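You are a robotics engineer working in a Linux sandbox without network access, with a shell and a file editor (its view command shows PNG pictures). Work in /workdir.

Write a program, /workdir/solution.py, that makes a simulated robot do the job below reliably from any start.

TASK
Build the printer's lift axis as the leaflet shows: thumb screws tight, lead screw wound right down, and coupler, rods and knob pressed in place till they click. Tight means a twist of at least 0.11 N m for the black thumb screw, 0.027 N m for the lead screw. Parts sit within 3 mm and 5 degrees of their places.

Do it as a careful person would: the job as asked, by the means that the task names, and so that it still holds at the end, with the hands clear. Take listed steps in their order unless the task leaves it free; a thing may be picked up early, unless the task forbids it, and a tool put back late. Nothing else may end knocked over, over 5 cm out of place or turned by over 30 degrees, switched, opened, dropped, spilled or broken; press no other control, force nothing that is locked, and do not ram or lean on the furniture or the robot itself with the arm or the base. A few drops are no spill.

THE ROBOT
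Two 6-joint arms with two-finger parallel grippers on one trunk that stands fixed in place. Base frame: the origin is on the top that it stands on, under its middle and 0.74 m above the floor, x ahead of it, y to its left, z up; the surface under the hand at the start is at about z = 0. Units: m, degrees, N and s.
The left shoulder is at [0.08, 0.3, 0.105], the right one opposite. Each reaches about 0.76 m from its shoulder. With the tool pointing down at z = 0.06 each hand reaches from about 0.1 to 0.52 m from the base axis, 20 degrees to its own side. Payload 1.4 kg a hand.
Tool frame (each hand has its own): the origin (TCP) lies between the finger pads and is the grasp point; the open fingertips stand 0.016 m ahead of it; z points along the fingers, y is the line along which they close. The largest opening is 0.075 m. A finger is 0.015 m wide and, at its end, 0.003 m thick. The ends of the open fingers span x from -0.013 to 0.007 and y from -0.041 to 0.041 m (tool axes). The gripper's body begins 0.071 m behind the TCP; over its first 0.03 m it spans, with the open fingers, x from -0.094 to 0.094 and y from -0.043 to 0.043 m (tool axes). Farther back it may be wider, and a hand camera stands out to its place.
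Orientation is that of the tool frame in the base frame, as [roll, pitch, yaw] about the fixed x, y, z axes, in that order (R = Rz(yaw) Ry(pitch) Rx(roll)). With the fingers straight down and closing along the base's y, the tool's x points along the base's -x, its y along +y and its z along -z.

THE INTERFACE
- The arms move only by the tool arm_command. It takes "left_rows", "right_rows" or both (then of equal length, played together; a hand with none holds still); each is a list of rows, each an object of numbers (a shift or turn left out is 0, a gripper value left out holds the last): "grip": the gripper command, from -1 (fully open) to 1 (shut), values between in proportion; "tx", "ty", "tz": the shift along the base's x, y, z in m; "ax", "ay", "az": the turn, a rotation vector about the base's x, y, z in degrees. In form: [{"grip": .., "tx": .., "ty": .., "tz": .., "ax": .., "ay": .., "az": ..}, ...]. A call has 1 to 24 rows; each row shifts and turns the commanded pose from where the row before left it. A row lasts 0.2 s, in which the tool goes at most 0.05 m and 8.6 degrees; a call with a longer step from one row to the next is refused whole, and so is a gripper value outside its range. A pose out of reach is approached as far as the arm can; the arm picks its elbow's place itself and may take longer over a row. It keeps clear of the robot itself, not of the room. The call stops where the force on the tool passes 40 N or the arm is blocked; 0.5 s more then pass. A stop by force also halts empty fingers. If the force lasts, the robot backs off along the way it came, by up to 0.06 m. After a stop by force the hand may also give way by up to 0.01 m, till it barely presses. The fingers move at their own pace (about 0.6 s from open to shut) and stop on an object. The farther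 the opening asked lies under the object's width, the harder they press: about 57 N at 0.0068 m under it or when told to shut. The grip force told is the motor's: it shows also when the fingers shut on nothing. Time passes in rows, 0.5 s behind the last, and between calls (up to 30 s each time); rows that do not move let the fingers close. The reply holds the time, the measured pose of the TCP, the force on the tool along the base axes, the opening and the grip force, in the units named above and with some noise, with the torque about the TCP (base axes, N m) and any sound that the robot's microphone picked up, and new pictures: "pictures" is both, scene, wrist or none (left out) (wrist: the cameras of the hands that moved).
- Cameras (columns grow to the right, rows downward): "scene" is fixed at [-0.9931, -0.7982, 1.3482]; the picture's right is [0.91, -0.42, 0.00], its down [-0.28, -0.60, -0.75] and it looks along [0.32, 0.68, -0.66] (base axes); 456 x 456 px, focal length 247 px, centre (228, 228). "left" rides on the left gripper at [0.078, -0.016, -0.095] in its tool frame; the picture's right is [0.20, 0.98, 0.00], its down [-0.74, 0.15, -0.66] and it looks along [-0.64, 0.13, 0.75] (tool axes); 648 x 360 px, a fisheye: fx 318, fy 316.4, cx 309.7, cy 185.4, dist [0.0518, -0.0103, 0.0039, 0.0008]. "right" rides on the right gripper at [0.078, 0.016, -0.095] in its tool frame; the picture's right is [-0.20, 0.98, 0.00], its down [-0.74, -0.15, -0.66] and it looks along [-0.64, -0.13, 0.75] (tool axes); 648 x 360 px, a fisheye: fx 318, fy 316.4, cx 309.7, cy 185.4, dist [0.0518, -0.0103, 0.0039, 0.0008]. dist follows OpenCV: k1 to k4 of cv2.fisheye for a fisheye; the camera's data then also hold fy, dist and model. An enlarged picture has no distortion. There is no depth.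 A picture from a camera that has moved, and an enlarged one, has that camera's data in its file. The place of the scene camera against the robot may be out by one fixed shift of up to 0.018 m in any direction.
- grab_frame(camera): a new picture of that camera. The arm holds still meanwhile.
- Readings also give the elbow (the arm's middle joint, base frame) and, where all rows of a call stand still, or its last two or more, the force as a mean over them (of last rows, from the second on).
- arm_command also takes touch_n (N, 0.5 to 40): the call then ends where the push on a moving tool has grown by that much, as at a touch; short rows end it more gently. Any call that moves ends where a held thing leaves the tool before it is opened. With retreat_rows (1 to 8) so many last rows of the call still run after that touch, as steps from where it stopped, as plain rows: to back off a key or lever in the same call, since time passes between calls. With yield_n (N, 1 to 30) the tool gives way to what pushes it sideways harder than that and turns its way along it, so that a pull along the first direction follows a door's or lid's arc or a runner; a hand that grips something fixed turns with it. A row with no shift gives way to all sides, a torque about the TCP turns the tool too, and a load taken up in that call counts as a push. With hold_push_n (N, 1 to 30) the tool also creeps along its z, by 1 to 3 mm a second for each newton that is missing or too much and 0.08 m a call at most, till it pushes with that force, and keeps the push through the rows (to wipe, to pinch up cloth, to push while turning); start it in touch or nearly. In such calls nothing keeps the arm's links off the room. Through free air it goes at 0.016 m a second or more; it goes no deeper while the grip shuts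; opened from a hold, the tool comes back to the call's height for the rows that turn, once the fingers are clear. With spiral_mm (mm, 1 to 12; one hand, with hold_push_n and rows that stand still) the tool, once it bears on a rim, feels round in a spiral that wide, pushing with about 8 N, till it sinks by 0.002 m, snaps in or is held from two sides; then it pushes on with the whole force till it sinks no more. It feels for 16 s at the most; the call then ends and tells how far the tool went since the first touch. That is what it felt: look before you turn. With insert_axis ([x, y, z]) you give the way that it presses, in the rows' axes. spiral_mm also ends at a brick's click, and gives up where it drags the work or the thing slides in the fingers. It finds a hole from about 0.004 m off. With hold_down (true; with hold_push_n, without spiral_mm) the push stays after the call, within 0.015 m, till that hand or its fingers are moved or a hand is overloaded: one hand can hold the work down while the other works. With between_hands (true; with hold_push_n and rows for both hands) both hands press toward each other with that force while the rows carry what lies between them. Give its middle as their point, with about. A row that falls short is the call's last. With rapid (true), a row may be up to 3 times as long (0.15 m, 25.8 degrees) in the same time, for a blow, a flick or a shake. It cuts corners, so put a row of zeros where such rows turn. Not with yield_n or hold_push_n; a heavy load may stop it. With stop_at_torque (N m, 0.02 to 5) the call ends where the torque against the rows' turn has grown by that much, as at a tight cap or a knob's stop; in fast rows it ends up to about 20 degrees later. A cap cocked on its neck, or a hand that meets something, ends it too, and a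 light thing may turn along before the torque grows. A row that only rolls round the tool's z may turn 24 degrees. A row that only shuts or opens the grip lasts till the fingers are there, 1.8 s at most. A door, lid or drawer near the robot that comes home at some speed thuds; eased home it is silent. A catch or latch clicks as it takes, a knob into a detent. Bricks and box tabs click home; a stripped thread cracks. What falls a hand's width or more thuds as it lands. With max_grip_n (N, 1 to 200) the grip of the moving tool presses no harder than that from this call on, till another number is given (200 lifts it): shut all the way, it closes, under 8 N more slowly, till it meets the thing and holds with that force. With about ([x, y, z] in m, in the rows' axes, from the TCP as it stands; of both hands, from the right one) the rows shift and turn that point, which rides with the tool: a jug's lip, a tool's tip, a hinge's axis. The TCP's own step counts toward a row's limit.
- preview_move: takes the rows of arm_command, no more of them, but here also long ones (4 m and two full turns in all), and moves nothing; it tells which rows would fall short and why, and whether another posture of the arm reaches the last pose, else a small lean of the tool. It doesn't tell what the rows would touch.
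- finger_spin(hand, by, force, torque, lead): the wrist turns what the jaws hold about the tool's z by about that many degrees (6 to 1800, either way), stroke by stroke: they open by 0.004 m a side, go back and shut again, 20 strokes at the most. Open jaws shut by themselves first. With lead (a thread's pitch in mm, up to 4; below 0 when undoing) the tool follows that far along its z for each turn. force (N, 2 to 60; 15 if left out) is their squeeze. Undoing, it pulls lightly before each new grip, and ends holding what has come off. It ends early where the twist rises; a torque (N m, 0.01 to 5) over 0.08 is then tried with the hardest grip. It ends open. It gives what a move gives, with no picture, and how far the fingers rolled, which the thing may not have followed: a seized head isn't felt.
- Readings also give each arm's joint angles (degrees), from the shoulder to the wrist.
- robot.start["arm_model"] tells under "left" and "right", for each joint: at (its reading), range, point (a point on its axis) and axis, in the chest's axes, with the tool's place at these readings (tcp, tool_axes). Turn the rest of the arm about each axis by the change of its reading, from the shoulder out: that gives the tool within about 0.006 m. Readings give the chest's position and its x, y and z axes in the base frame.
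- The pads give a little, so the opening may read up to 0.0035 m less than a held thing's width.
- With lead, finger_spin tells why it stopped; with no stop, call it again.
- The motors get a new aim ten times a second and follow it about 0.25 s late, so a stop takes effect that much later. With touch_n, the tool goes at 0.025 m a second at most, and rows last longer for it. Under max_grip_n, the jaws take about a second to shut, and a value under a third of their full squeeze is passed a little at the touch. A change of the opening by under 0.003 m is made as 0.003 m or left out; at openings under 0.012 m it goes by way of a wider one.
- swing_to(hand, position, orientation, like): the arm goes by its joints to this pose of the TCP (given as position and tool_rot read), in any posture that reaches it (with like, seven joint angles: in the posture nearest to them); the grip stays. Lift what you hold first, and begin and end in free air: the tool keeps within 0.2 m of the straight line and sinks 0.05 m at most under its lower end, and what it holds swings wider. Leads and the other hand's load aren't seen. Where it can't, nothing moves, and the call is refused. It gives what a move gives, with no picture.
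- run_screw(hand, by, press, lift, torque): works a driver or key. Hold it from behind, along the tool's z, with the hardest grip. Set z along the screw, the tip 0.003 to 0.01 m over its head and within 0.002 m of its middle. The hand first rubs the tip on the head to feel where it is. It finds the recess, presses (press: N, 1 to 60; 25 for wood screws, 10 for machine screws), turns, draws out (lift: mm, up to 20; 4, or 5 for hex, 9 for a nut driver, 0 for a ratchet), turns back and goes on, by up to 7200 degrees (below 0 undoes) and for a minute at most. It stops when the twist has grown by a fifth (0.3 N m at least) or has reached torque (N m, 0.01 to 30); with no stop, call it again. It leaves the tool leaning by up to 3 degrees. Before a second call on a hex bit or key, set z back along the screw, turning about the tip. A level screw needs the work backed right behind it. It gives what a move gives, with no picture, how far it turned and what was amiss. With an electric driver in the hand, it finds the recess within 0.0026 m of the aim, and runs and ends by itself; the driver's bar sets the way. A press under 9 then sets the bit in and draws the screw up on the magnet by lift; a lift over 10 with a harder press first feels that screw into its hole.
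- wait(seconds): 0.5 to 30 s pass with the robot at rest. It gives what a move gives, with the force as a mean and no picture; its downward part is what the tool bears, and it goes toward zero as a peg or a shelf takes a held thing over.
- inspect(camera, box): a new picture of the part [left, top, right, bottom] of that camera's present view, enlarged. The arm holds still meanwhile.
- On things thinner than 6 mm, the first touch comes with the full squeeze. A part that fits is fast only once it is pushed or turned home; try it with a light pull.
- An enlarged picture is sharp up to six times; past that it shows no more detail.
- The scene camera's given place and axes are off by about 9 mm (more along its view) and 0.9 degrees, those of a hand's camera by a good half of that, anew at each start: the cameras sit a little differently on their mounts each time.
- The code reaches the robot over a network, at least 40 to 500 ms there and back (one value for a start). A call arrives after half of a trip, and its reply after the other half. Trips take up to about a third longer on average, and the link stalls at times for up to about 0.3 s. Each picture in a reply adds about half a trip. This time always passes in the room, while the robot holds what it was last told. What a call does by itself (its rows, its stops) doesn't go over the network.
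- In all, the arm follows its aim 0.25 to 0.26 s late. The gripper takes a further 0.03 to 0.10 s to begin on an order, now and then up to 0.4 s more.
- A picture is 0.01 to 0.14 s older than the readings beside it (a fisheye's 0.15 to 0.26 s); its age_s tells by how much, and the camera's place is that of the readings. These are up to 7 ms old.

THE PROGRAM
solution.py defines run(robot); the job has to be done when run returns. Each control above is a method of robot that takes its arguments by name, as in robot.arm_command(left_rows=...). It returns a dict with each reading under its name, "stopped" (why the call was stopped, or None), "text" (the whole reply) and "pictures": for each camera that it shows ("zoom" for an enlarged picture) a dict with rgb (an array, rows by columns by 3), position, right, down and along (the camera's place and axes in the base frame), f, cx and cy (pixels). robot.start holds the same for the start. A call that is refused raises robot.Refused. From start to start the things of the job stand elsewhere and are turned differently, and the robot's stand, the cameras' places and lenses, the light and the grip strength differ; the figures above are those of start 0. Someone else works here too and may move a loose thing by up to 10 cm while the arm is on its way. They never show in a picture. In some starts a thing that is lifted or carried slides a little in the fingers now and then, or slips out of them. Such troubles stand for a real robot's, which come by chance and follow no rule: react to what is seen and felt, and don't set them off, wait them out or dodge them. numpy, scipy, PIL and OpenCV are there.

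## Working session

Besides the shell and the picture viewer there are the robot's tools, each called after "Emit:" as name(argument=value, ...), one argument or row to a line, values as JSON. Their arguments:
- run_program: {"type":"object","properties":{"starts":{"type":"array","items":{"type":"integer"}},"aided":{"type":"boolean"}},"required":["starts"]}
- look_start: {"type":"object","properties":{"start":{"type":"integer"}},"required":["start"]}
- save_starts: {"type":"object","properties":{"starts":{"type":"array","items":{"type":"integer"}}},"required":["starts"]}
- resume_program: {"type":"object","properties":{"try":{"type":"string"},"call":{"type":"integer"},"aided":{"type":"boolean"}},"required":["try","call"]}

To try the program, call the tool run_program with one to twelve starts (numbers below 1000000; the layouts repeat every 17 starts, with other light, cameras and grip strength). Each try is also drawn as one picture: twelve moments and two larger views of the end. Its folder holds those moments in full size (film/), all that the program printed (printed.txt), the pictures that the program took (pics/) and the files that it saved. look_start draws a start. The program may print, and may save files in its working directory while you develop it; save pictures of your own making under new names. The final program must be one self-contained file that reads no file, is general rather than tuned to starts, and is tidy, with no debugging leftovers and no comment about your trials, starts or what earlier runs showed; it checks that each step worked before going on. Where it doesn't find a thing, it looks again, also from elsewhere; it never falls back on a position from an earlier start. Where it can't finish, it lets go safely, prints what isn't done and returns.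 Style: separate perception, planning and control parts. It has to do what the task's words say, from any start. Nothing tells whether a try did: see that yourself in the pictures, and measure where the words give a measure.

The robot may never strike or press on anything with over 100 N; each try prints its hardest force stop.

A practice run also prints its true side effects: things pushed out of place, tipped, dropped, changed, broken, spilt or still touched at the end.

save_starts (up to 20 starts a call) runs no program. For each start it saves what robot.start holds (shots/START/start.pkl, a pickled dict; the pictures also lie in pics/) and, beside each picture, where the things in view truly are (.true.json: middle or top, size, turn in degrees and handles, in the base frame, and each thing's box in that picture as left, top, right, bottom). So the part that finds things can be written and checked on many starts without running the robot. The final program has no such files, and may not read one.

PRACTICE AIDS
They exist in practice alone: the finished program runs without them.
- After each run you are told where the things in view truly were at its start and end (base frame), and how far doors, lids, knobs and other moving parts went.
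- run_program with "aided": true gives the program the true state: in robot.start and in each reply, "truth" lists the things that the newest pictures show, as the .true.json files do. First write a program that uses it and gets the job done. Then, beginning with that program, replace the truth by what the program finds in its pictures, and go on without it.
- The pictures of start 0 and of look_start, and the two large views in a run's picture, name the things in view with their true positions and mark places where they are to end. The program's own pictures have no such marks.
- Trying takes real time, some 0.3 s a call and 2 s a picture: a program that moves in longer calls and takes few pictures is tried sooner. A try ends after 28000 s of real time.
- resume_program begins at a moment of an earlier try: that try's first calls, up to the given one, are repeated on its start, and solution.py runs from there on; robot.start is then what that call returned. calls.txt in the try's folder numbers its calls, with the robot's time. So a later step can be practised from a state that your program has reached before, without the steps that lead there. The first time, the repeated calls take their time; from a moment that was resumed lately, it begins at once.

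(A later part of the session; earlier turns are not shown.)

```bash
cd /workdir; cat dev/src/f_eyes.py dev/src/e_belief.py
```

```text
def picture_pose(picture):
    axes = np.array([picture['right'], picture['down'], picture['along']], float).T
    return frame(Rotation.from_matrix(axes).as_matrix(), picture['position'])


def table_tint(rgb):
    """The tones of the table's wood under a camera's colour cast."""
    tones = tones_of(cv2.blur(rgb, (5, 5)))[::4, ::4].reshape(-1, 3)
    wood = (tones[:, 0] > 0.05) & (tones[:, 0] < 0.45) & (tones[:, 1] < -0.25) & (tones[:, 1] > -0.8) & (tones[:, 2] > 3.8)
    return np.median(tones[wood, :2], 0) if wood.sum() > 50 else np.array([0.22, -0.45])


# A finger's silhouette as its camera sees it: ends (x, y from the pad, z) in mm, side, samples.
FINGER_EDGES = [((4.9, 3.12, 15.1), (4.9, 7.54, -9.3), 1, 18), ((4.9, 7.54, -9.3), (4.9, 23.6, -47.7), 1, 26),
                ((4.9, 23.6, -47.7), (4.9, 23.4, -56.0), 1, 4), ((3.9, 0, 16.6), (-7.1, 0, 16.6), -1, 8),
                ((-7.1, 0, 16.6), (-36.4, 1.7, -14.4), -1, 22), ((-36.4, 1.7, -14.4), (-57.5, 3.0, -39.4), -1, 12)]


def finger_outline(opening, T):
    points, tangents, inside_first = [], [], []
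    for side in (1, -1):
        for *ends, outward, count in FINGER_EDGES:
            a, b = ((np.array(end) * MM + [0, opening / 2, 0]) * [1, side, 1] for end in ends)
            p, t = along_line(a, b, norm(b - a) / count)
            across = np.cross(apply(T, p), t @ T[:3, :3].T) @ T[:3, :3]
            points.append(p)
            tangents.append(t)
            inside_first.append(across[:, 1] * side * outward > 0)
    first = np.concatenate(inside_first)
    return Outline(np.vstack(points), np.vstack(tangents), np.where(first, 'dark', ''),
                   np.where(first, '', 'dark'), np.zeros(len(first)), np.ones(len(first)))


class Shot:
    """A wide picture with the readings of both arms at that time."""

    def __init__(self, hand, view, belief, link):
        self.hand, self.view = hand, view
        self.readings = {side: (belief.reading[side].copy(), belief.play[side].copy(), link.opening(side)) for side in HANDS}


def ring_strengths(view, face, radii):
    """How plain an edge runs round the middle of a flat face, at each of these radii."""
    around, across = np.radians(np.arange(0, 360, 6)), np.arange(-0.6, 0.61, 0.15) * MM
    radius = np.add.outer(radii, across).reshape(-1, 1)
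    points = np.stack(np.broadcast_arrays(radius * np.cos(around), radius * np.sin(around), 0.0), -1)
    light = np.log(view.sample(view.project(apply(face, points))) + 12).reshape(len(radii), len(across), -1, 3)
    return np.percentile(np.linalg.norm(light[:, 4:] - light[:, :-4], axis=-1).max(1), 40, axis=1)


def ripple_strengths(view, pose, heights, bodies):
    """How plain the ripple of the lead screw's thread is at these heights along it; NaN where it is hidden."""
    around = np.radians(heading(inverse(pose)[:3, 3]) + np.arange(-50, 51, 10))[:, None]
    points = apply(pose, np.stack(np.broadcast_arrays(3.8 * MM * np.cos(around), 3.8 * MM * np.sin(around), heights), -1))
    pixels, window = view.project(points), (int(round(RIPPLE / (heights[1] - heights[0]))), 1)
    wave = np.log(view.sample(pixels).mean(-1) + 10) * np.exp(2j * np.pi * heights / RIPPLE)
    strength = np.hypot(*(cv2.blur(cv2.blur(part, window), window) for part in (wave.real.copy(), wave.imag.copy())))
    seen = trace(bodies, unit(points.reshape(-1, 3)))[0].reshape(wave.shape) > np.linalg.norm(points, axis=-1) - 0.002
    seen = cv2.erode((seen & view.holds(pixels)).astype(np.uint8), np.ones((3, 2 * window[0])))
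    return np.where(seen.sum(0) > 2, (strength * seen).sum(0) / np.maximum(seen.sum(0), 1), np.nan)


LEAST_SAMPLES = 18


class Eyes:
    """Takes pictures with the hands' cameras and measures things in them."""

    def __init__(self, link, belief):
        self.link, self.belief = link, belief
        self.tint, self.lens = {}, {}
        for hand in HANDS:
            picture = link.robot.start['pictures'][hand]
            self.tint[hand] = table_tint(picture['rgb'])
            self.lens[hand] = View(picture, self.tint[hand])
            mount = inverse(link.read_pose(hand)) @ picture_pose(picture)
            belief.put(camera_of(hand), hand, mount, spread(4, 0.45))
            belief.constrain('base', hand, link.read_pose(hand), np.linalg.inv(spread(9, 90)))

    def wide(self, hand):
        return View(self.link.picture(hand), self.tint[hand])

    def shot(self, hand):
        return Shot(hand, self.wide(hand), self.belief, self.link)

    def close(self, hand, points):
        """An enlarged picture that holds these points of the camera's frame, or None."""
        lens = self.lens[hand]
        pixels = lens.project(points)
        low, high = pixels.min(0) - 4, pixels.max(0) + 4
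        grow = np.maximum(0, np.maximum(54, 0.7 * (high - low).max()) - (high - low)) / 2
        low, high = np.maximum(low - grow, 0), np.minimum(high + grow, [lens.width, lens.height])
        if (high - low).min() < 20 or (points[:, 2] < 0.02).all():
            return None
        return View(self.link.picture(hand, [int(v) for v in (*low, *high)]), self.tint[hand])

    def surroundings(self, hand, name):
        """The other parts near a part, and the fingers, in a camera's frame."""
        to_camera = inverse(self.belief.pose(camera_of(hand)))
        centre = apply(to_camera @ self.belief.pose(name), middle_of(name))
        reach = norm(np.subtract(*bounds(shape_of(name)))) / 2
        others = []
        for other in self.belief.parts():
            if other != name:
                T = to_camera @ self.belief.pose(other)
                at = apply(T, middle_of(other))
                apart = norm(at - unit(centre) * np.clip(at @ unit(centre), 0, norm(centre) + 0.1))
                if apart < reach + norm(np.subtract(*bounds(shape_of(other)))) / 2:
                    others.append((shape_of(other), T))
        return others, [(finger_bodies(self.link.opening(h)), to_camera @ self.belief.pose(h)) for h in HANDS]

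    def outliner(self, hand, name):
        solids, around = shape_of(name), self.surroundings(hand, name)
        spacing = np.clip(norm(np.subtract(*bounds(solids))) / 45, 0.001, 0.0035)
        return lambda T: visible_outline(solids, T, spacing, *around)

    def fit(self, hand, name, view, outline_at, least_support):
        guess, J, prior = self.belief.relative(camera_of(hand), name)
        prior = 1.004 * prior + spread(0.08, 0.06)
        fit = fit_edges(view, outline_at, guess, prior, roughness_of(name))
        twist = to_twist(inverse(guess) @ fit.pose)
        surprise = float(np.sqrt(twist @ np.linalg.solve(prior, twist)))
        if kind_of(name) == 'screw' and self.belief.parent[name] == 'base':
            least_support = max(least_support, 0.66)
        good = fit.support >= least_support and surprise < 7 if fit.samples >= LEAST_SAMPLES else None
        TRACE('fit', hand=hand, name=name, view=view, outline_at=outline_at, guess=guess, prior=prior, fit=fit, surprise=surprise, good=good)
        if good:
            cap = np.linalg.solve(np.eye(6) + fit.information @ (0.004 * prior), fit.information)
            self.belief.absorb(J, prior, twist, cap)
        return good

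    def framed(self, hand, name, points=None):
        """An enlarged picture of the place where a part, or these points of it, should be."""
        T, _, covariance = self.belief.relative(camera_of(hand), name)
        margin = min(0.04, 0.004 + 2 * np.sqrt(np.trace(covariance[:3, :3]) / 2))
        points = corners_of(shape_of(name)) if points is None else points
        return self.close(hand, (apply(T, points)[:, None] + margin * np.vstack([np.eye(3), -np.eye(3)])).reshape(-1, 3))

    def measure(self, hand, name, view=None, least_support=0.45):
        """Looks at a part where it should be; tells whether it is there, or None if that place is hidden."""
        outline_at, T = self.outliner(hand, name), self.belief.relative(camera_of(hand), name)[0]
        outline = outline_at(T)
        in_view = edge_motion(view or self.lens[hand], outline, T)[3]
        if in_view.sum() < LEAST_SAMPLES:
            return None
        view = view or self.framed(hand, name, outline.points[in_view])
        return view and self.fit(hand, name, view, outline_at, least_support)

    def track(self, hands, name, doubts):
        """Measures a part that may have moved by one of these growing amounts."""
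        self.belief.loosen(name, doubts[0])
        results = [self.measure(hand, name) for hand in hands]
        if True in results or False not in results:
            return True in results or None
        return any(self.hunt(hands, name, doubt) for doubt in doubts[1:])

    def hunt(self, hands, name, doubt):
        """Fits a part from many poses within a doubt, in all the cameras, and keeps the best."""
        before = self.belief.snapshot()
        self.belief.loosen(name, doubt)
        views = [(hand, self.framed(hand, name), self.outliner(hand, name)) for hand in hands]
        views = [view for view in views if view[1]]
        self.belief.go_back(before)
        sizes, axes = np.linalg.eigh(doubt)
        draws = np.random.default_rng(0).standard_normal((30, 6)) * np.linspace(0, 1.3, 30)[:, None] ** 0.5
        trials = []
        for draw, (hand, view, outline_at) in zip(draws, itertools.cycle(views)):
            pose = self.belief.relative(camera_of(hand), name)[0]
            fit = self.trial(hand, name, view, outline_at, from_twist(axes @ (np.sqrt(np.abs(sizes)) * draw)), doubt / 4)
            trials.append((fit.merit(), inverse(pose) @ fit.pose, hand))
        for merit, change, first in sorted(trials, key=lambda trial: -trial[0])[:3]:
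            TRACE('hunt', name=name, merit=merit, change=(to_twist(change) * [1e3, 1e3, 1e3, 57.3, 57.3, 57.3]).round(1))
            before = self.belief.snapshot()
            self.belief.reframe(name, change)
            self.belief.loosen(name, doubt / 4)
            results = [self.measure(hand, name, view, 0.5) for hand, view, _ in sorted(views, key=lambda view: view[0] != first)]
            if merit > 0.5 and True in results and (False not in results or merit > 0.65):
                return True
            self.belief.go_back(before)
        return False

    def trial(self, hand, name, view, outline_at, change, doubt):
        """Fits a part as if it stood changed from where the belief has it, and leaves the belief as it is."""
        pose, _, covariance = self.belief.relative(camera_of(hand), name)
        return fit_edges(view, outline_at, pose @ change, carried(inverse(change), covariance) + doubt, roughness_of(name))

    def identify(self, hand, name, rests, least_support):
        """Finds in which of some ways a part rests, where the belief holds only the spot under its heart."""
        spot, reach = self.belief.relative(camera_of(hand), name)[0], reach_of(name) + 0.008
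        tallest = max(apply(rest, corners_of(shape_of(name)))[:, 2].max() for rest in rests)
        view = self.close(hand, apply(spot, np.array(list(itertools.product((-1, 1), (-1, 1), (0, 1)))) * [reach, reach, tallest]))
        if view is None:
            return False
        outline_at = self.outliner(hand, name)
        trials = self.resting_trials(hand, name, view, outline_at, rests, [(0, 0)])
        if 0.2 < trials[0][0] < 0.85 and reach < 0.04:
            trials += self.resting_trials(hand, name, view, outline_at, rests, np.array([(9, 0), (-9, 0), (0, 9), (0, -9)]) * MM)
            trials.sort(key=lambda trial: -trial[0])
        if 0.2 < trials[0][0] < 0.65 and len(rests) > 1:
            trials += self.leaning_trials(hand, name, view, outline_at, [change for _, change, _ in trials[:5]])
        TRACE('identify', name=name, merits=sorted([(round(t[0], 2), round(lean_of(t[1])), round(yaw_of(t[1]))) for t in trials])[::-1][:4])
        _, change, doubt = max(trials, key=lambda trial: trial[0])
        self.belief.reframe(name, change)
        self.belief.loosen(name, doubt)
        return self.measure(hand, name, view=view, least_support=least_support)

    def resting_trials(self, hand, name, view, outline_at, rests, offsets):
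        """Fits of a part in these ways of resting, begun so far from its spot: merit, pose and doubt, best first."""
        spot, trials = self.belief.relative(camera_of(hand), name)[0], []
        for rest, offset in itertools.product(rests, offsets):
            yaws = yaws_of(name, rest, 30)
            doubt = carried(inverse(rest), spread(0.1, [0.1, 0.1, 13 if len(yaws) > 1 else 0.1]))
            doubt += spread(0.1, [0.1, 2 * is_lying(rest) + 0.1, 0.1], heart_of(name))
            for yaw in yaws:
                fit = self.trial(hand, name, view, outline_at, on_table(*offset, yaw) @ rest, doubt)
                found = inverse(spot) @ fit.pose
                place = apply(found, heart_of(name))[:2] * any(offset)
                turned = yaw_of(found @ inverse(rest)) if len(yaws) > 1 else 0.0
                trials.append((fit.merit() - 0.06 * (lean_of(rest) > 150), on_table(*place, turned) @ rest, doubt / 3))
        return sorted(trials, key=lambda trial: -trial[0])

    def leaning_trials(self, hand, name, view, outline_at, changes):
        """Fits of a part that may be propped up on something, near these ways of resting."""
        spot, heart, trials = self.belief.relative(camera_of(hand), name)[0], shift(*heart_of(name)), []
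        for change, tip in itertools.product(changes, ((X, 14), (X, -14), (Y, 14), (Y, -14))):
            guess = shift(z=0.004) @ change @ heart @ frame(change[:3, :3].T @ turn(*tip)[:3, :3] @ change[:3, :3]) @ inverse(heart)
            fit = self.trial(hand, name, view, outline_at, guess, spread(3, 8, heart_of(name)))
            if fit.merit() > 0.62:
                trials.append((fit.merit() - 0.12, inverse(spot) @ fit.pose, spread(2, 3, heart_of(name))))
        return trials

    def orient_stand(self, hand, view, holes):
        """Turns the stand in the belief so that its wide holes lie at the end where the rods are."""
        stand, fingers = self.belief.relative(camera_of(hand), 'stand')[0], self.surroundings(hand, 'stand')[1]
        outline_at = lambda T: visible_outline(shape_of('rod'), T, 0.003, [(shape_of('stand'), stand)], fingers)
        ways = [np.eye(4), turn(Z, 180)]
        fits = [[fit_edges(view, outline_at, stand @ way @ hole, LOOSE_IN_HOLE) for hole in holes] for way in ways]
        TRACE('orient', merits=[[(round(fit.support, 2), fit.samples) for fit in these] for these in fits])
        self.belief.reframe('stand', ways[int(np.argmax([sum((fit.support - 0.35) * fit.samples for fit in these) for these in fits]))])

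    def read_bore(self, hand, name):
        """Looks into an end of the coupler: whether its wide bore is at the upper end of its frame; None if unclear."""
        pose, length = self.belief.relative(camera_of(hand), name)[0], top_of(name)[2]
        eye = inverse(pose)[:3, 3]
        face = pose @ shift(z=length * (eye[2] > 0))
        view = abs(unit(inverse(face)[:3, 3])[2]) > 0.3 and self.framed(hand, name)
        if not view:
            return None
        narrow, wide = ring_strengths(view, face, np.array([3.5, 5.0]) * MM)
        TRACE('bore', narrow=narrow, wide=wide, angle=angle_between(inverse(face)[:3, 3], Z))
        if max(narrow, wide) < 0.17 or 0.45 < wide / narrow < 0.8:
            return None
        return bool((wide > 0.6 * narrow) == (eye[2] > 0))

    def read_thread(self, hand, name, heights):
        """The strength of the thread's ripple at heights along the lead screw, or None."""
        view, (others, fingers) = self.framed(hand, name, np.outer(heights[::50], Z)), self.surroundings(hand, name)
        return view and ripple_strengths(view, self.belief.relative(camera_of(hand), name)[0], heights, others + fingers)

    def thread_rise(self, hand, name):
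        """How much higher the lead screw's thread ends than the belief has it; None if that can't be seen."""
        rises = np.arange(-0.016, 0.04, 0.0001)
        strength = self.read_thread(hand, name, THREAD_END + rises)
        if strength is None or np.isfinite(strength).sum() < 200:
            return None
        level = 0.4 * np.nanpercentile(strength, 88)
        end = int(np.cumsum(np.nan_to_num(np.clip(strength / level - 1, -1, 1))).argmax())
        below, above = strength[max(0, end - 60):end - 10], strength[end + 15:end + 65]
        TRACE('thread', rise=rises[end] * 1e3, level=level, below=below.mean(), above=above.mean())
        return rises[end] if len(below) == len(above) == 50 and below.mean() > 3 * above.mean() else None

    def thread_is_low(self, hand, name):
        """Whether the lead screw's thread lies at the lower end of its frame; None if unclear."""
        strength = self.read_thread(hand, name, np.arange(0, top_of(name)[2], 0.0001))
        low, high = (np.nan, np.nan) if strength is None else (strength[50:350].mean(), strength[-350:-50].mean())
        return bool(low > high) if max(low, high) > 2.5 * min(low, high) else None

    def teal_patches(self, hand, view):
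        """Rays to the teal patches of a wide picture that are as large as the foot, largest first."""
        teal = likeness('teal', view.tones(cv2.blur(view.smooth, (3, 3)))) > 0.5
        _, _, stats, centres = cv2.connectedComponentsWithStats(teal.astype(np.uint8))
        camera, rays = self.belief.pose(camera_of(hand)), view.rays(centres[1:])
        falling = -rays @ camera[2, :3]
        distances = (camera[2, 3] - 0.02) / np.maximum(falling, 1e-3)
        areas = stats[1:, 4] * (distances / view.focal[0]) ** 2 * (falling > 0.5)
        return [rays[i] * distances[i] for i in np.argsort(-areas)[:2] if 0.003 < areas[i] < 0.02]

    def spot_foot(self, hand, view):
        """Finds the foot in a wide picture while the arm's errors are not yet known."""
        camera = camera_of(hand)
        for patch in self.teal_patches(hand, view):
            before, new = self.belief.snapshot(), 'foot' not in self.belief.local
            if new:
                self.belief.put('foot', 'base', shift(*apply(self.belief.pose(camera), patch)[:2]), spread([80, 80, 0.1], 0.05))
            T = self.belief.relative(camera, 'foot')[0]
            sight, miss = unit(patch @ T[:3, :3]), unit(patch) * norm(apply(T, 0.02 * Z)) - apply(T, 0.02 * Z)
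            if norm(miss) < 0.09:
                across = np.zeros((6, 6))
                across[:3, :3] = (np.eye(3) - np.outer(sight, sight)) / 0.005 ** 2
                self.belief.constrain(camera, 'foot', moved(T, miss), across)
                if self.identify(hand, 'foot', [np.eye(4)], 0.62) if new else self.measure(hand, 'foot', least_support=0.62):
                    return True
            self.belief.go_back(before)
        return False

    def measure_fingers(self, hand):
        opening = self.link.opening(hand)
        T = inverse(self.belief.local[camera_of(hand)])
        view = self.close(hand, apply(T, finger_outline(opening, T).points * [1, 1.15, 1] + [0, 0, 0.006]))
        return self.fit(hand, hand, view, lambda T: finger_outline(opening, T), 0.5)


class Belief:
    """A Kalman filter over the arms' errors and the poses of the cameras and parts.

    Each frame rides on a parent: the base, a hand or another part. An arm moves as if its stand
    were a little off its place, and a joint's true angle is its reading plus an offset, a sag under
    weight, its play, and a rest that changes with posture.
    """

    JOINT_ERRORS = np.array([[1.5, 0.6, 0.6, 3.5, 3.5, 3.5], [0.0, 0.04, 0.06, 0.3, 0.4, 0.3],
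                             [0.06, 0.03, 0.03, 0.05, 0.06, 0.06], [0.06, 0.04, 0.04, 0.07, 0.08, 0.1]])
    USUAL_ERRORS = np.array([np.zeros(6), [0.0, 0.06, 0.06, 0.45, 0.6, 0.2],
                             [-0.13, -0.02, -0.01, -0.02, -0.03, -0.05], np.zeros(6)])

    def __init__(self):
        self.covariance = np.zeros((0, 0))
        self.slots, self.parent, self.local = {}, {}, {}
        self.errors, self.reading, self.play, self.load = {}, {}, {}, {}
        self.unlucky, self.shyness = {hand: [] for hand in HANDS}, 0.0
        for hand in HANDS:
            self.allot(hand, np.diag(self.JOINT_ERRORS.ravel() ** 2))
            self.errors[hand] = self.USUAL_ERRORS.copy()
            self.put(hand + ' stand', 'base', shift(*shoulder(hand)) @ turn(Y, -0.7), spread([16, 6, 6], [0.6, 0.7, 0.1]))
            self.play[hand], self.load[hand] = np.zeros(6), 0.0

    def allot(self, name, covariance):
        if name not in self.slots:
            size = len(self.covariance)
            self.slots[name] = slice(size, size + len(covariance))
            self.covariance = np.pad(self.covariance, (0, len(covariance)))
        slot = self.slots[name]
        self.covariance[slot, :] = self.covariance[:, slot] = 0
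        self.covariance[slot, slot] = covariance

    def put(self, name, parent, pose, covariance):
        self.allot(name, covariance)
        self.parent[name], self.local[name] = parent, pose

    def loosen(self, name, covariance):
        self.covariance[self.slots[name], self.slots[name]] += covariance

    def note_joints(self, hand, q, play=None):
        change = q - self.reading.get(hand, q)
        self.reading[hand] = q
        self.play[hand] = played(self.play[hand], change) if play is None else play
        kept = np.exp(-max(0.0, norm(change) - 0.2) / 60)
        rest = slice(self.slots[hand].stop - 6, self.slots[hand].stop)
        self.errors[hand][3] *= kept
        self.covariance[rest, :] *= kept
        self.covariance[:, rest] *= kept
        self.covariance[rest, rest] += (1 - kept ** 2) * np.diag(self.JOINT_ERRORS[3] ** 2)

    def factors(self, hand, q, play):
        ones = np.ones(np.shape(q))
        return np.stack([ones, gravity_torques(chain(hand, q), self.load[hand]), ones * play, ones], -2)

    def true_joints(self, hand):
        q = self.reading[hand]
        return q + (self.factors(hand, q, self.play[hand]) * self.errors[hand]).sum(-2)

    def readings_for(self, hand, q, play=0.0):
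        """What the joints read when they truly stand at q."""
        near = q - self.errors[hand][0]
        return q - (self.factors(hand, near, play) * self.errors[hand]).sum(-2)

    def camera_then(self, hand, q, play):
        """Where a hand's camera stood at earlier readings, by all that is known now."""
        true = q + (self.factors(hand, q, play) * self.errors[hand])[:3].sum(0)
        return self.frames(hand, true)[6] @ self.local[camera_of(hand)], self.links(hand, true)

    def stand(self, hand):
        """Carries the arm from its drawn place to its true one."""
        return self.local[hand + ' stand'] @ shift(*-shoulder(hand))

    def frames(self, hand, q):
        return self.stand(hand) @ chain(hand, q)

    def links(self, hand, q):
        """Frames of the arm's bodies, which lead from the drawn shoulder to the true tool."""
        tool = self.frames(hand, q)[..., 6, :, :]
        drawn = solve_joints(hand, tool)
        frames = chain(hand, np.where(np.isnan(drawn).any(-1, keepdims=True), q, drawn))
        frames[..., 6, :, :] = tool
        return frames

    def solve(self, hand, poses):
        return solve_joints(hand, inverse(self.stand(hand)) @ poses)

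    def locate(self, name):
        """A frame's pose in the base frame, and how the filter's state moves it."""
        if name == 'base':
            return np.eye(4), np.zeros((6, len(self.covariance)))
        if name in HANDS:
            frames, J = self.frames(name, self.true_joints(name)), self.locate(name + ' stand')[1]
            factors = np.radians(self.factors(name, self.reading[name], self.play[name]))
            J[:, self.slots[name]] = np.hstack([joint_twists(frames) * f for f in factors])
            return frames[6], J
        T, J = self.locate(self.parent[name])
        T = T @ self.local[name]
        J[:, self.slots[name]] += adjoint(T)
        return T, J

    def pose(self, name):
        if name == 'base':
            return np.eye(4)
        if name in HANDS:
            return self.frames(name, self.true_joints(name))[6]
        return self.pose(self.parent[name]) @ self.local[name]

    def relative(self, a, b):
        """The pose of b in a, with its Jacobian and covariance as a twist in b's axes."""
        (Ta, Ja), (Tb, Jb) = self.locate(a), self.locate(b)
        J = adjoint(inverse(Tb)) @ (Jb - Ja)
        return inverse(Ta) @ Tb, J, J @ self.covariance @ J.T

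    def reframe(self, name, change):
        """Moves a frame by a known change in its own axes."""
        self.local[name], slot, carry = self.local[name] @ change, self.slots[name], adjoint(inverse(change))
        self.covariance[slot, :] = carry @ self.covariance[slot, :]
        self.covariance[:, slot] = self.covariance[:, slot] @ carry.T

    def snapshot(self):
        return copy.deepcopy(vars(self))

    def go_back(self, snapshot):
        vars(self).update(snapshot)

    def forget(self, name):
        self.parent.pop(name, None)
        self.local.pop(name, None)

    def swap(self, a, b):
        for table in (self.slots, self.parent, self.local):
            table[a], table[b] = table[b], table[a]

    def parts(self):
        return [name for name in self.local if kind_of(name) in SHAPES]

    def held_by(self, hand):
        return next((name for name in self.parts() if self.parent[name] == hand), None)

    def hang(self, name, parent):
        """From now on the frame rides on another parent."""
        self.local[name], J, _ = self.relative(parent, name)
        self.parent[name] = parent
        change = np.eye(len(self.covariance))
        change[self.slots[name]] = J
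        self.covariance = change @ self.covariance @ change.T

    def absorb(self, J, prior, twist, information):
        """Takes in a relative pose that evidence has moved by twist from a prior of that spread."""
        cross = self.covariance @ J.T
        step = cross @ np.linalg.solve(prior, twist)
        self.covariance -= cross @ np.linalg.solve(np.eye(6) + information @ prior, information) @ cross.T
        self.covariance = (self.covariance + self.covariance.T) / 2
        for name, slot in self.slots.items():
            if name in HANDS:
                self.errors[name] = self.errors[name] + step[slot].reshape(4, 6)
            elif name in self.local:
                self.local[name] = self.local[name] @ from_twist(step[slot])

    def constrain(self, a, b, pose, information):
        """Takes in that b stands at this pose in a."""
        T, J, prior = self.relative(a, b)
        prior = prior + spread(0.01, 0.01)
        gain = prior @ np.linalg.solve(np.eye(6) + information @ prior, information)
        self.absorb(J, prior, gain @ to_twist(inverse(T) @ pose), information)


def played(play, change):
    """Where the links lie within their play, from -1 to 1, after the motors turn by change."""
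    return np.clip(play + np.sign(change) * np.maximum(np.abs(change) - 0.05, 0) / 0.15, -1, 1)
```

```bash
cd /workdir; cat dev/src/j_job.py dev/src/j_find.py
```

```text
# ======================================================================================
# The job
# ======================================================================================

TRIES = 14
MISHAPS = (Setback, ArithmeticError, LookupError, ValueError)


class Job:
    """The steps of the leaflet, each checked and tried again after a setback."""

    def __init__(self, robot):
        self.belief = Belief()
        self.link = Link(robot, self.belief)
        self.eyes, self.planner = Eyes(self.link, self.belief), Planner(self.link, self.belief)
        self.hands = Hands(self.link, self.belief, self.eyes, self.planner)
        self.finder = Finder(self.hands)
        self.cameras, self.clicked, self.lost = [], set(), []
        self.steps = [('find the parts', self.finder.survey), ('turn the foot into reach', self.ready_foot)]
        for name in SEATS:
            self.steps.append((f'fit the {name}', self.fit, name))
            if name == 'screw 2':
                self.steps += [('run screw 1 in', self.tighten, 'screw 1', 1), ('tighten screw 2', self.tighten, 'screw 2', 3),
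                               ('tighten screw 1', self.tighten, 'screw 1', 3)]
            if name == 'bushing 2':
                self.steps.append(('seat the bushings', self.seat_bushings, 'bushing 1', 'bushing 2'))
            if name == 'lead screw':
                self.steps.append(('wind the lead screw down', self.wind_down, name))

    def run(self):
        try:
            while self.steps:
                TRACE('step', title=self.steps[0][0], job=self)
                self.persist(*self.steps[0][1:])
                self.steps.pop(0)
            print('The lift axis is built.')
        except MISHAPS as mishap:
            print(f'Stopped, as {mishap}. Not done:', ', '.join(step[0] for step in self.steps))
        self.withdraw()

    # ---- Setbacks

    def persist(self, action, *arguments):
        mishap, self.belief.unlucky = None, {hand: [] for hand in HANDS}
        for attempt in range(TRIES):
            try:
                if mishap:
                    self.recover(mishap, attempt)
                return action(*arguments)
            except MISHAPS as new:
                mishap = new
                TRACE('mishap', error=new)
                for hand in HANDS:
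                    self.belief.unlucky[hand].append(self.belief.true_joints(hand))
        raise mishap

    def recover(self, mishap, attempt):
        """Finds what has been dropped or moved, and sets a part down whose grasp does not serve."""
        for hand in HANDS:
            self.hands.arms[hand].find_aim()
            name = self.hands.dropped(hand)
            if name:
                self.note_fall(name)
                self.hands.open_to(hand, self.hands.hold[hand].width + SPARE_TO_LEAVE)
        if isinstance(mishap, Missing):
            self.lost.append(mishap.name)
        while self.lost:
            self.finder.refind(self.lost[0])
            self.lost = [name for name in self.lost if name != self.lost[0]]
        if isinstance(mishap, BadGrasp) or attempt % 3 == 0:
            for hand in HANDS:
                self.set_down(hand)

    def note_fall(self, name):
        """A part that slips out right above its seat is first looked for there."""
        self.lost.append(name)
        if name in SEATS:
            seat, pose = SEATS[name], self.belief.relative('foot', name)[0]
            if norm((pose - seat.pose)[:2, 3]) < 0.006:
                self.belief.put(name, 'foot', moved(seat.pose, seat.rest * Z), spread([0.7, 0.7, 2], 1))

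    def set_down(self, hand):
        name = self.belief.held_by(hand)
        if name:
            self.put(hand, name, self.planner.refuge(hand, name, self.hands.hold[hand]))

    def withdraw(self):
        """Empties the hands and takes them clear of the work."""
        for action, hand in itertools.product((self.set_down, self.hands.park), HANDS):
            try:
                self.hands.arms[hand].find_aim()
                self.hands.dropped(hand)
                action(hand)
            except MISHAPS as mishap:
                print(f'The {hand} hand is not clear, as {mishap}.')

    # ---- Steps

    def ready_foot(self):
        """Shifts and turns the foot a little where the hands could not reach all seats."""
        hand = self.belief.parent['foot']
        if hand in HANDS:
            self.set_down(hand)
        site, takes = self.planner.foot_site(), self.planner.takes('foot', self.belief.pose('foot'), hold_of('foot'))
        move = site is not None and self.planner.direct('foot', takes, Seat(site, parent='base'))
        TRACE('site', site=site is not None and (site[:2, 3].round(3), round(yaw_of(site))), move=move and move.cost)
        if move:
            self.hands.take('foot', move)
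            self.put(move.hand, 'foot', move.seat)
            if not self.finder.sight('foot'):
                raise Missing('foot')

    def fit(self, name):
        seat = SEATS[name]
        if name not in self.belief.local:
            raise Missing(name)
        if not self.sits(name):
            self.clicked.discard(name)
            self.put(self.fetch(name), name, seat)
            self.check(name)
        if seat.push and name not in self.clicked:
            self.work_on(name)
            self.check(name)
            if name not in self.clicked:
                raise Setback(f'the {name} does not click')

    def sits(self, name):
        """Whether a part lies on its seat as it should before it is pressed or wound."""
        if self.belief.parent[name] != 'foot':
            return False
        off, angle = self.planner.misfit(name)
        loose = name not in self.clicked and SEATS[name].rest > 0
        return norm(off[:2]) < 0.003 + 0.004 * loose and -0.004 < off[2] < 0.003 + SEATS[name].rest * loose and angle < 4 + 3 * loose

    def check(self, name):
        seen = (kind_of(name) == 'bushing' and self.has_sunk(name) or self.eyes.track(self.cameras, name, SEATED_DOUBTS)
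                or self.finder.sight(name, SEATED_DOUBTS))
        TRACE('check', name=name, seen=seen, off=self.planner.misfit(name)[0] * 1e3, angle=self.planner.misfit(name)[1])
        if not seen:
            raise Missing(name)
        if name == 'coupler' and name not in self.clicked:
            self.finder.tell_ends(name)
        if not self.sits(name):
            raise Setback(f'the {name} does not sit in its place')

    def has_sunk(self, name):
        """Whether a part is seen right down in its seat."""
        before = self.belief.snapshot()
        self.belief.put(name, 'foot', SEATS[name].pose, spread(0.8, [1, 1, 0.01]))
        if self.eyes.track(self.cameras, name, SEATED_DOUBTS[:1]):
            return True
        self.belief.go_back(before)
        return False

    def fetch(self, name):
        """Gets a part into a hand that can bring it to its seat; gives that hand."""
        for _ in range(4):
            if self.belief.parent[name] in HANDS:
                return self.belief.parent[name]
            move = self.planner.handier(name)
            part, move = (name, move) if move else self.planner.clearing(name) or (name, None)
            if move is None:
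                raise Missing(name)
            TRACE('move', name=part, hand=move.hand, cost=move.cost, tilt=180 - lean_of(move.grasp), pinch=apply(move.grasp, PINCH), relay=move.seat is not SEATS[name] and move.seat.pose[:3, 3].round(3).tolist())
            self.hands.take(part, move)
            if move.seat is not SEATS[name]:
                self.put(move.hand, part, move.seat)
        raise Setback(f'the {name} does not come into a good grasp')

    def put(self, hand, name, seat):
        fitting = Fitting(self.hands, hand, name, seat)
        fitting.arrive()
        fitting.lower()
        self.finish(fitting)

    def work_on(self, name):
        """Takes hold of a part on its seat, to press or stir it."""
        move = self.planner.pressing(name, SEATS[name])
        if move is None:
            raise Setback(f'no hand can take hold of the {name}')
        TRACE('pressing', name=name, hand=move.hand, cost=move.cost, tilt=180 - lean_of(move.grasp), pinch=apply(move.grasp, PINCH))
        self.hands.grasp(name, move)
        self.finish(Fitting(self.hands, move.hand, name, SEATS[name], in_place=True), stir=not SEATS[name].push)

    def finish(self, fitting, stir=False):
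        try:
            if stir:
                fitting.stir()
            if fitting.seat.push:
                fitting.press()
        finally:
            if fitting.seat.push and fitting.clicked():
                self.clicked.add(fitting.name)
            self.cameras = fitting.cameras
            fitting.release()

    def tighten(self, name, stops):
        self.fit(name)
        with Winding(self.hands, name) as winding:
            winding.till_stopped(stops)
        self.cameras = winding.cameras
        self.belief.loosen(name, spread([0.1, 0.1, 1.5], 0.1))
        self.check(name)
        if winding.height() > 0.002:
            raise Setback(f'the {name} has stopped short of the strap')

    def seat_bushings(self, *names):
        """A bushing that has come to lie on the rim of its hole drops in when the carriage is stirred."""
        for _ in range(3):
            for name in names:
                self.fit(name)
            if all(self.planner.misfit(name)[0][2] < 0.003 for name in names):
                return
            self.work_on('carriage')
            for name in names:
                self.check(name)
        raise Setback('a bushing does not drop into the carriage')

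    def wind_down(self, name):
        self.fit(name)
        with Winding(self.hands, name) as winding:
            winding.till_slipping()
        if not self.finder.gauge(name, winding.cameras[::-1]):
            raise Setback(f'the thread of the {name} is not to be seen')
        if winding.height() > 0.003:
            raise Setback(f'the {name} has stopped short of its place')
        self.belief.put(name, 'foot', SEATS[name].pose, spread(0.3, 0.1))


def run(robot):
    Job(robot).run()


# The parts that lie loose on the table, the larger ones first, and where the stand has a hole to fit each of the others.
LOOSE = ('stand', 'carriage', 'top block', 'strap', 'motor', 'knob', 'coupler', 'bushing 1', 'bushing 2', 'sleeve 1', 'sleeve 2')
RACKED = {'rod 1': seat_at(84, 0, 5), 'rod 2': seat_at(42, 0, 5), 'lead screw': seat_at(0, 0, 5),
          'screw 1': seat_at(-42, 0, 9.8), 'screw 2': seat_at(-84, 0, 9.8)}
LOOSE_IN_HOLE = spread([0.4, 0.4, 0.6], [1.3, 1.3, 0.01])
SEATED_DOUBTS = [spread(0.01, 0.01), spread([1.5, 1.5, 8], [3, 3, 4])]


class Finder:
    """Finds the parts: roughly in wide pictures from several places, then exactly in a close one."""

    def __init__(self, hands):
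        self.hands, self.belief, self.eyes, self.planner = hands, hands.belief, hands.eyes, hands.planner
        self.sightings, self.disturbed, self.table_ends = {hand: [] for hand in HANDS}, set(), (-np.inf, np.inf)

    def survey(self):
        """Learns the arms' errors, the places of all parts, and what else stands on the table."""
        for hand in HANDS:
            self.hands.rise(hand)
        shots = self.look_round()
        if 'foot' not in self.belief.local:
            shots += self.look_round(-12)
        if 'foot' not in self.belief.local:
            raise Setback('the foot is not to be seen')
        for hand in HANDS:
            self.calibrate(hand, 4)
        table = TableMap(self.belief, shots, known=['foot'])
        for name in LOOSE:
            for pose in self.candidates(table, name)[:1]:
                self.belief.put(name, 'base', pose, spread(5, 5))
        tall = [Block(self.belief.pose(name), (0.11, 0.022, 0.18)) for name in self.belief.parts() if name == 'stand']
        self.planner.clutter = [Clutter(TableMap(self.belief, shots, known=self.belief.parts())), *tall]
        for hand in HANDS:
            self.calibrate(hand, 8)
        table = TableMap(self.belief, shots, known=['foot'])
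        self.table_ends = table.ends()
        for name in sorted(set(LOOSE) & set(self.belief.parts()), key=lambda name: -self.belief.pose(name)[1, 3]):
            self.find_among(name, self.candidates(table, name, self.belief.pose(name)[:3, 3]))
        self.empty_stand()
        for again in (False, True):
            if again and not set(SEATS) <= set(self.belief.local):
                shots = self.look_round()
                table = TableMap(self.belief, shots, known=['foot'])
            for name in SEATS:
                if name not in self.belief.local:
                    self.find_among(name, self.candidates(table, name))
        self.planner.clutter = [Clutter(TableMap(self.belief, shots, known=self.belief.parts()))]
        TRACE('survey', shots=shots)

    def look_round(self, turned=0):
        """Wide pictures of the whole table from high above it."""
        shots = []
        for hand in HANDS[::-1]:
            self.hands.park(OTHER[hand])
            if not self.sightings[hand]:
                self.eyes.measure_fingers(hand)
            for posture in SURVEY_POSTURES:
                self.hands.assume(hand, posture + [turned, 0, 0, 0, 0, 0])
                shots.append(self.eyes.shot(hand))
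                if len(self.sightings[hand]) < 8:
                    self.sight_foot(hand, shots[-1].view)
        return shots

    def sight_foot(self, hand, view=None):
        if self.sightings[hand]:
            seen = self.eyes.measure(hand, 'foot', least_support=0.55)
        else:
            seen = self.eyes.spot_foot(hand, view or self.eyes.wide(hand))
        if seen:
            self.sightings[hand].append(self.belief.true_joints(hand))

    def calibrate(self, hand, count):
        """Looks at the foot from postures unlike those so far, till it has been seen so often."""
        target, tried = apply(self.belief.pose('foot'), 0.02 * Z), list(self.sightings[hand])
        while len(self.sightings[hand]) < count and len(tried) < count + 6:
            self.hands.park(OTHER[hand])
            q, cost = self.planner.lookouts(hand, target, (0.2, 0.26, 0.32, 0.39, 0.46), (40, 52, 64, 76), berth=0.0295)
            if not self.hands.take_post(hand, q, cost - (cdist(q, tried).min(1) / 25 if tried else 0)):
                break
            tried.append(self.belief.true_joints(hand))
            self.sight_foot(hand)

    def rests(self, name):
        """The ways a part may lie: one with flat sides lies as it was laid out till it has gone missing."""
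        return resting_poses(name)[:1 if symmetry_of(name) and name not in self.disturbed else None]

    def candidates(self, table, name, near=None, least_merit=0.22):
        """Poses at which the map suggests a part and nothing else is known; parts lie near their kit's foot or stand."""
        racked = name in RACKED and 'stand' in self.belief.local
        if near is None:
            near = (self.belief.pose('stand') @ RACKED[name] if racked else self.belief.pose('foot'))[:3, 3]
        blocks, found = TRUNK + self.planner.parts(name), []
        for merit, pose in table.candidates(name, self.rests(name), least_merit):
            heart = apply(pose, heart_of(name))
            room = min(block.distance(np.array([[*heart[:2], block.pose[2, 3]]]))[0] for block in blocks)
            if room > 0.004 and self.table_ends[0] < heart[1] < self.table_ends[1]:
                found.append(((1.5 if racked else 0.5) * norm(heart - near) - merit, pose))
        return [pose for _, pose in sorted(found, key=lambda candidate: candidate[0])]

    def find_among(self, name, poses):
        """Looks closely at the likeliest of some poses, each from up to two places; true when the part is found."""
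        for pose in poses[:3]:
            heart, tried = apply(pose, heart_of(name)), []
            for _ in range(2):
                self.belief.put(name, 'base', pose, spread(5, 5))
                hand = self.view_of(heart, tried, (0.17, 0.21, 0.26, 0.32) if reach_of(name) < 0.1 else (0.28, 0.34))
                if hand and (self.recognise(hand, name, pose) or self.glance(hand, name, heart)):
                    return True
        self.belief.forget(name)
        return False

    def recognise(self, hand, name, pose):
        """Makes sure of a part that is thought to lie at about this pose in a camera's view."""
        yaw = yaw_of(pose) if symmetry_of(name) and lean_of(pose) < 1 else 0.0
        self.belief.put(name, 'base', on_table(*apply(pose, heart_of(name))[:2], yaw), spread([5, 5, 0.3], 0.05))
        before = self.belief.snapshot()
        if self.eyes.identify(hand, name, self.rests(name), 0.72 if kind_of(name) == 'screw' else 0.55):
            if name not in ('coupler', 'lead screw') or self.tell_ends(name):
                return True
        else:
            self.belief.go_back(before)
        self.belief.forget(name)
        return False

    def glance(self, hand, name, near):
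        """Looks round a spot for a part that has rolled or been pushed away from it."""
        table = TableMap(self.belief, [self.eyes.shot(hand)], known=self.belief.parts())
        poses = [pose for pose in self.candidates(table, name, near, 0.4) if 0.008 < norm(apply(pose, heart_of(name)) - near) < 0.2]
        return any(self.recognise(hand, name, pose) for pose in poses[:2])

    def tell_ends(self, name):
        """Tells a coupler's ends apart by its bores and a lead screw's by its thread; true once that is done."""
        tried = []
        for _ in range(3):
            pose = self.belief.pose(name)
            hand = self.view_of(apply(pose, heart_of(name)), tried, (0.15, 0.19, 0.24, 0.3), (22, 32, 42, 54, 70),
                                pose[:3, 2] if name == 'coupler' else None)
            if hand and self.eyes.track([hand], name, resting_doubts(name, pose)):
                as_thought = self.eyes.read_bore(hand, name) if name == 'coupler' else self.eyes.thread_is_low(hand, name)
                if as_thought is False:
                    self.belief.reframe(name, end_for_end(name))
                if as_thought is not None:
                    return True
        return False

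    def view_of(self, target, tried, distances, elevations=(42, 54, 66), along=None):
        """Points the handier camera at a spot from a place not yet tried; gives its hand."""
        for hand in sorted(HANDS, key=lambda hand: norm(target - shoulder(hand))):
            self.hands.park(OTHER[hand])
            q, cost = self.planner.lookouts(hand, target, distances, elevations, tried=tried, along=along)
            if self.hands.take_post(hand, q, cost):
                tried.append(self.belief.pose(camera_of(hand))[:3, 3])
                return hand
        return None

    def empty_stand(self):
        """Finds which parts stand in the stand's holes."""
        if 'stand' not in self.belief.local:
            return
        tried, unsure = [], list(RACKED)
        for _ in range(3):
            hand = self.view_of(apply(self.belief.pose('stand'), 0.1 * Z), tried, (0.28, 0.33, 0.38), (26, 34, 42),
                                self.belief.pose('stand')[:3, 1])
            stand = hand and self.belief.relative(camera_of(hand), 'stand')[0]
            view = hand and self.eyes.close(hand, apply(stand, list(itertools.product((-0.115, 0.115), (-0.025, 0.025), (0, 0.18)))))
            if not view or not self.eyes.measure(hand, 'stand', view):
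                continue
            if len(unsure) == len(RACKED):
                self.eyes.orient_stand(hand, view, [RACKED['rod 1'], RACKED['rod 2']])
            for name in list(unsure):
                self.belief.put(name, 'stand', RACKED[name], LOOSE_IN_HOLE)
                seen = self.eyes.measure(hand, name, view)
                if not seen:
                    self.belief.forget(name)
                if seen or seen is False and kind_of(name) == 'screw':
                    unsure.remove(name)
            if not unsure:
                break

    def sight(self, name, doubts=None):
        """Looks at a part where it should be, from up to three places; gives the hand that saw it, or None."""
        tried, denied = [], 0
        distances = (0.17, 0.21, 0.26, 0.32) if reach_of(name) < 0.08 else (0.26, 0.32, 0.38)
        while len(tried) < 3 and denied < 2:
            pose = self.belief.pose(name)
            hand = self.view_of(apply(pose, heart_of(name)), tried, distances, (22, 34, 46, 58))
            if not hand:
                break
            if self.belief.parent[name] != 'base':
                self.eyes.track([hand], self.belief.parent[name], resting_doubts('foot', np.eye(4)))
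            seen = self.eyes.track([hand], name, doubts or resting_doubts(name, pose))
            if seen:
                return hand
            denied += seen is False
        return None

    def gauge(self, name, cameras):
        """Measures how high the lead screw stands by the end of its thread; true once that is done."""
        tried = []
        for attempt in range(4):
            if attempt:
                cameras = [self.view_of(apply(self.belief.pose(name), THREAD_END * Z), tried, (0.18, 0.23, 0.29), (12, 22, 34))]
            for hand in filter(None, cameras):
                rise = self.eyes.thread_rise(hand, name) if self.eyes.measure(hand, name) else None
                if rise is not None:
                    self.belief.reframe(name, shift(z=rise))
                    return True
        return False

    def refind(self, name):
        """Finds a part that was missed: where it was, with what it stands in, or elsewhere."""
        parent = self.belief.parent.get(name)
        if parent in ('foot', 'stand') and not self.sight(parent):
            self.search(parent)
        fell = parent == 'base' and apply(self.belief.pose(name), corners_of(shape_of(name)))[:, 2].min() > 0.008
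        if not parent or fell or not self.sight(name, SEATED_DOUBTS if parent == 'foot' else None):
            self.search(name)

    def search(self, name):
        """Finds a part anew, and with it the parts that it carries."""
        self.disturbed.add(name)
        if name not in self.belief.local:
            return self.scour(name, None, 0.065)
        last = self.belief.pose(name)
        riders = {rider: self.belief.local[rider] for rider in self.belief.parts() if self.belief.parent[rider] == name}
        tallest = max([0.065] + [apply(pose, top_of(rider))[2] for rider, pose in riders.items()])
        for part in (name, *riders):
            self.belief.forget(part)
        try:
            self.scour(name, apply(last, heart_of(name)) * [1, 1, 0], tallest)
        finally:
            if name in ('foot', 'stand'):
                if name not in self.belief.local:
                    self.belief.put(name, 'base', last, resting_doubts(name, last)[1])
                self.belief.reframe(name, turn(Z, 180 * (self.belief.pose(name)[:3, 0] @ last[:3, 0] < 0)))
            for rider, pose in riders.items():
                self.belief.put(rider, name, pose, LOOSE_IN_HOLE)

    def scour(self, name, last, height):
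        """Searches round the place where a part was last, then the whole table; the arms stay above its height."""
        clutter = self.planner.clutter
        try:
            for everywhere in (False, False, True) if last is not None else (True,):
                keep_off = [] if last is None else [Block(shift(*last), (*[0.12 + reach_of(name)] * 2, height), True)]
                if everywhere:
                    self.planner.clutter = clutter + keep_off + [Block(shift(0.3, 0, 0), (1, 1, 0.065))]
                    shots = self.look_round()
                else:
                    self.planner.clutter, shots, tried = clutter + keep_off, [], []
                    for _ in range(3):
                        hand = self.view_of(last, tried, (0.28, 0.33, 0.4), (50, 62, 74))
                        shots += [self.eyes.shot(hand)] if hand else []
                self.planner.clutter = clutter + keep_off * (height > 0.07)
                poses = self.candidates(TableMap(self.belief, shots, known=self.belief.parts()), name, last) if shots else []
                taken = lambda pose: clutter[0].distance(apply(pose, heart_of(name))[None] * [1, 1, 0])[0] <= 0
                if self.find_among(name, [pose for pose in poses if last is None or not taken(pose)]):
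                    if last is None:
                        clutter[0].erase(blocks_of(name, self.belief.pose(name)), 0.02)
                    return
        finally:
            self.planner.clutter = clutter
        raise Setback(f'the {name} is not to be found')
```

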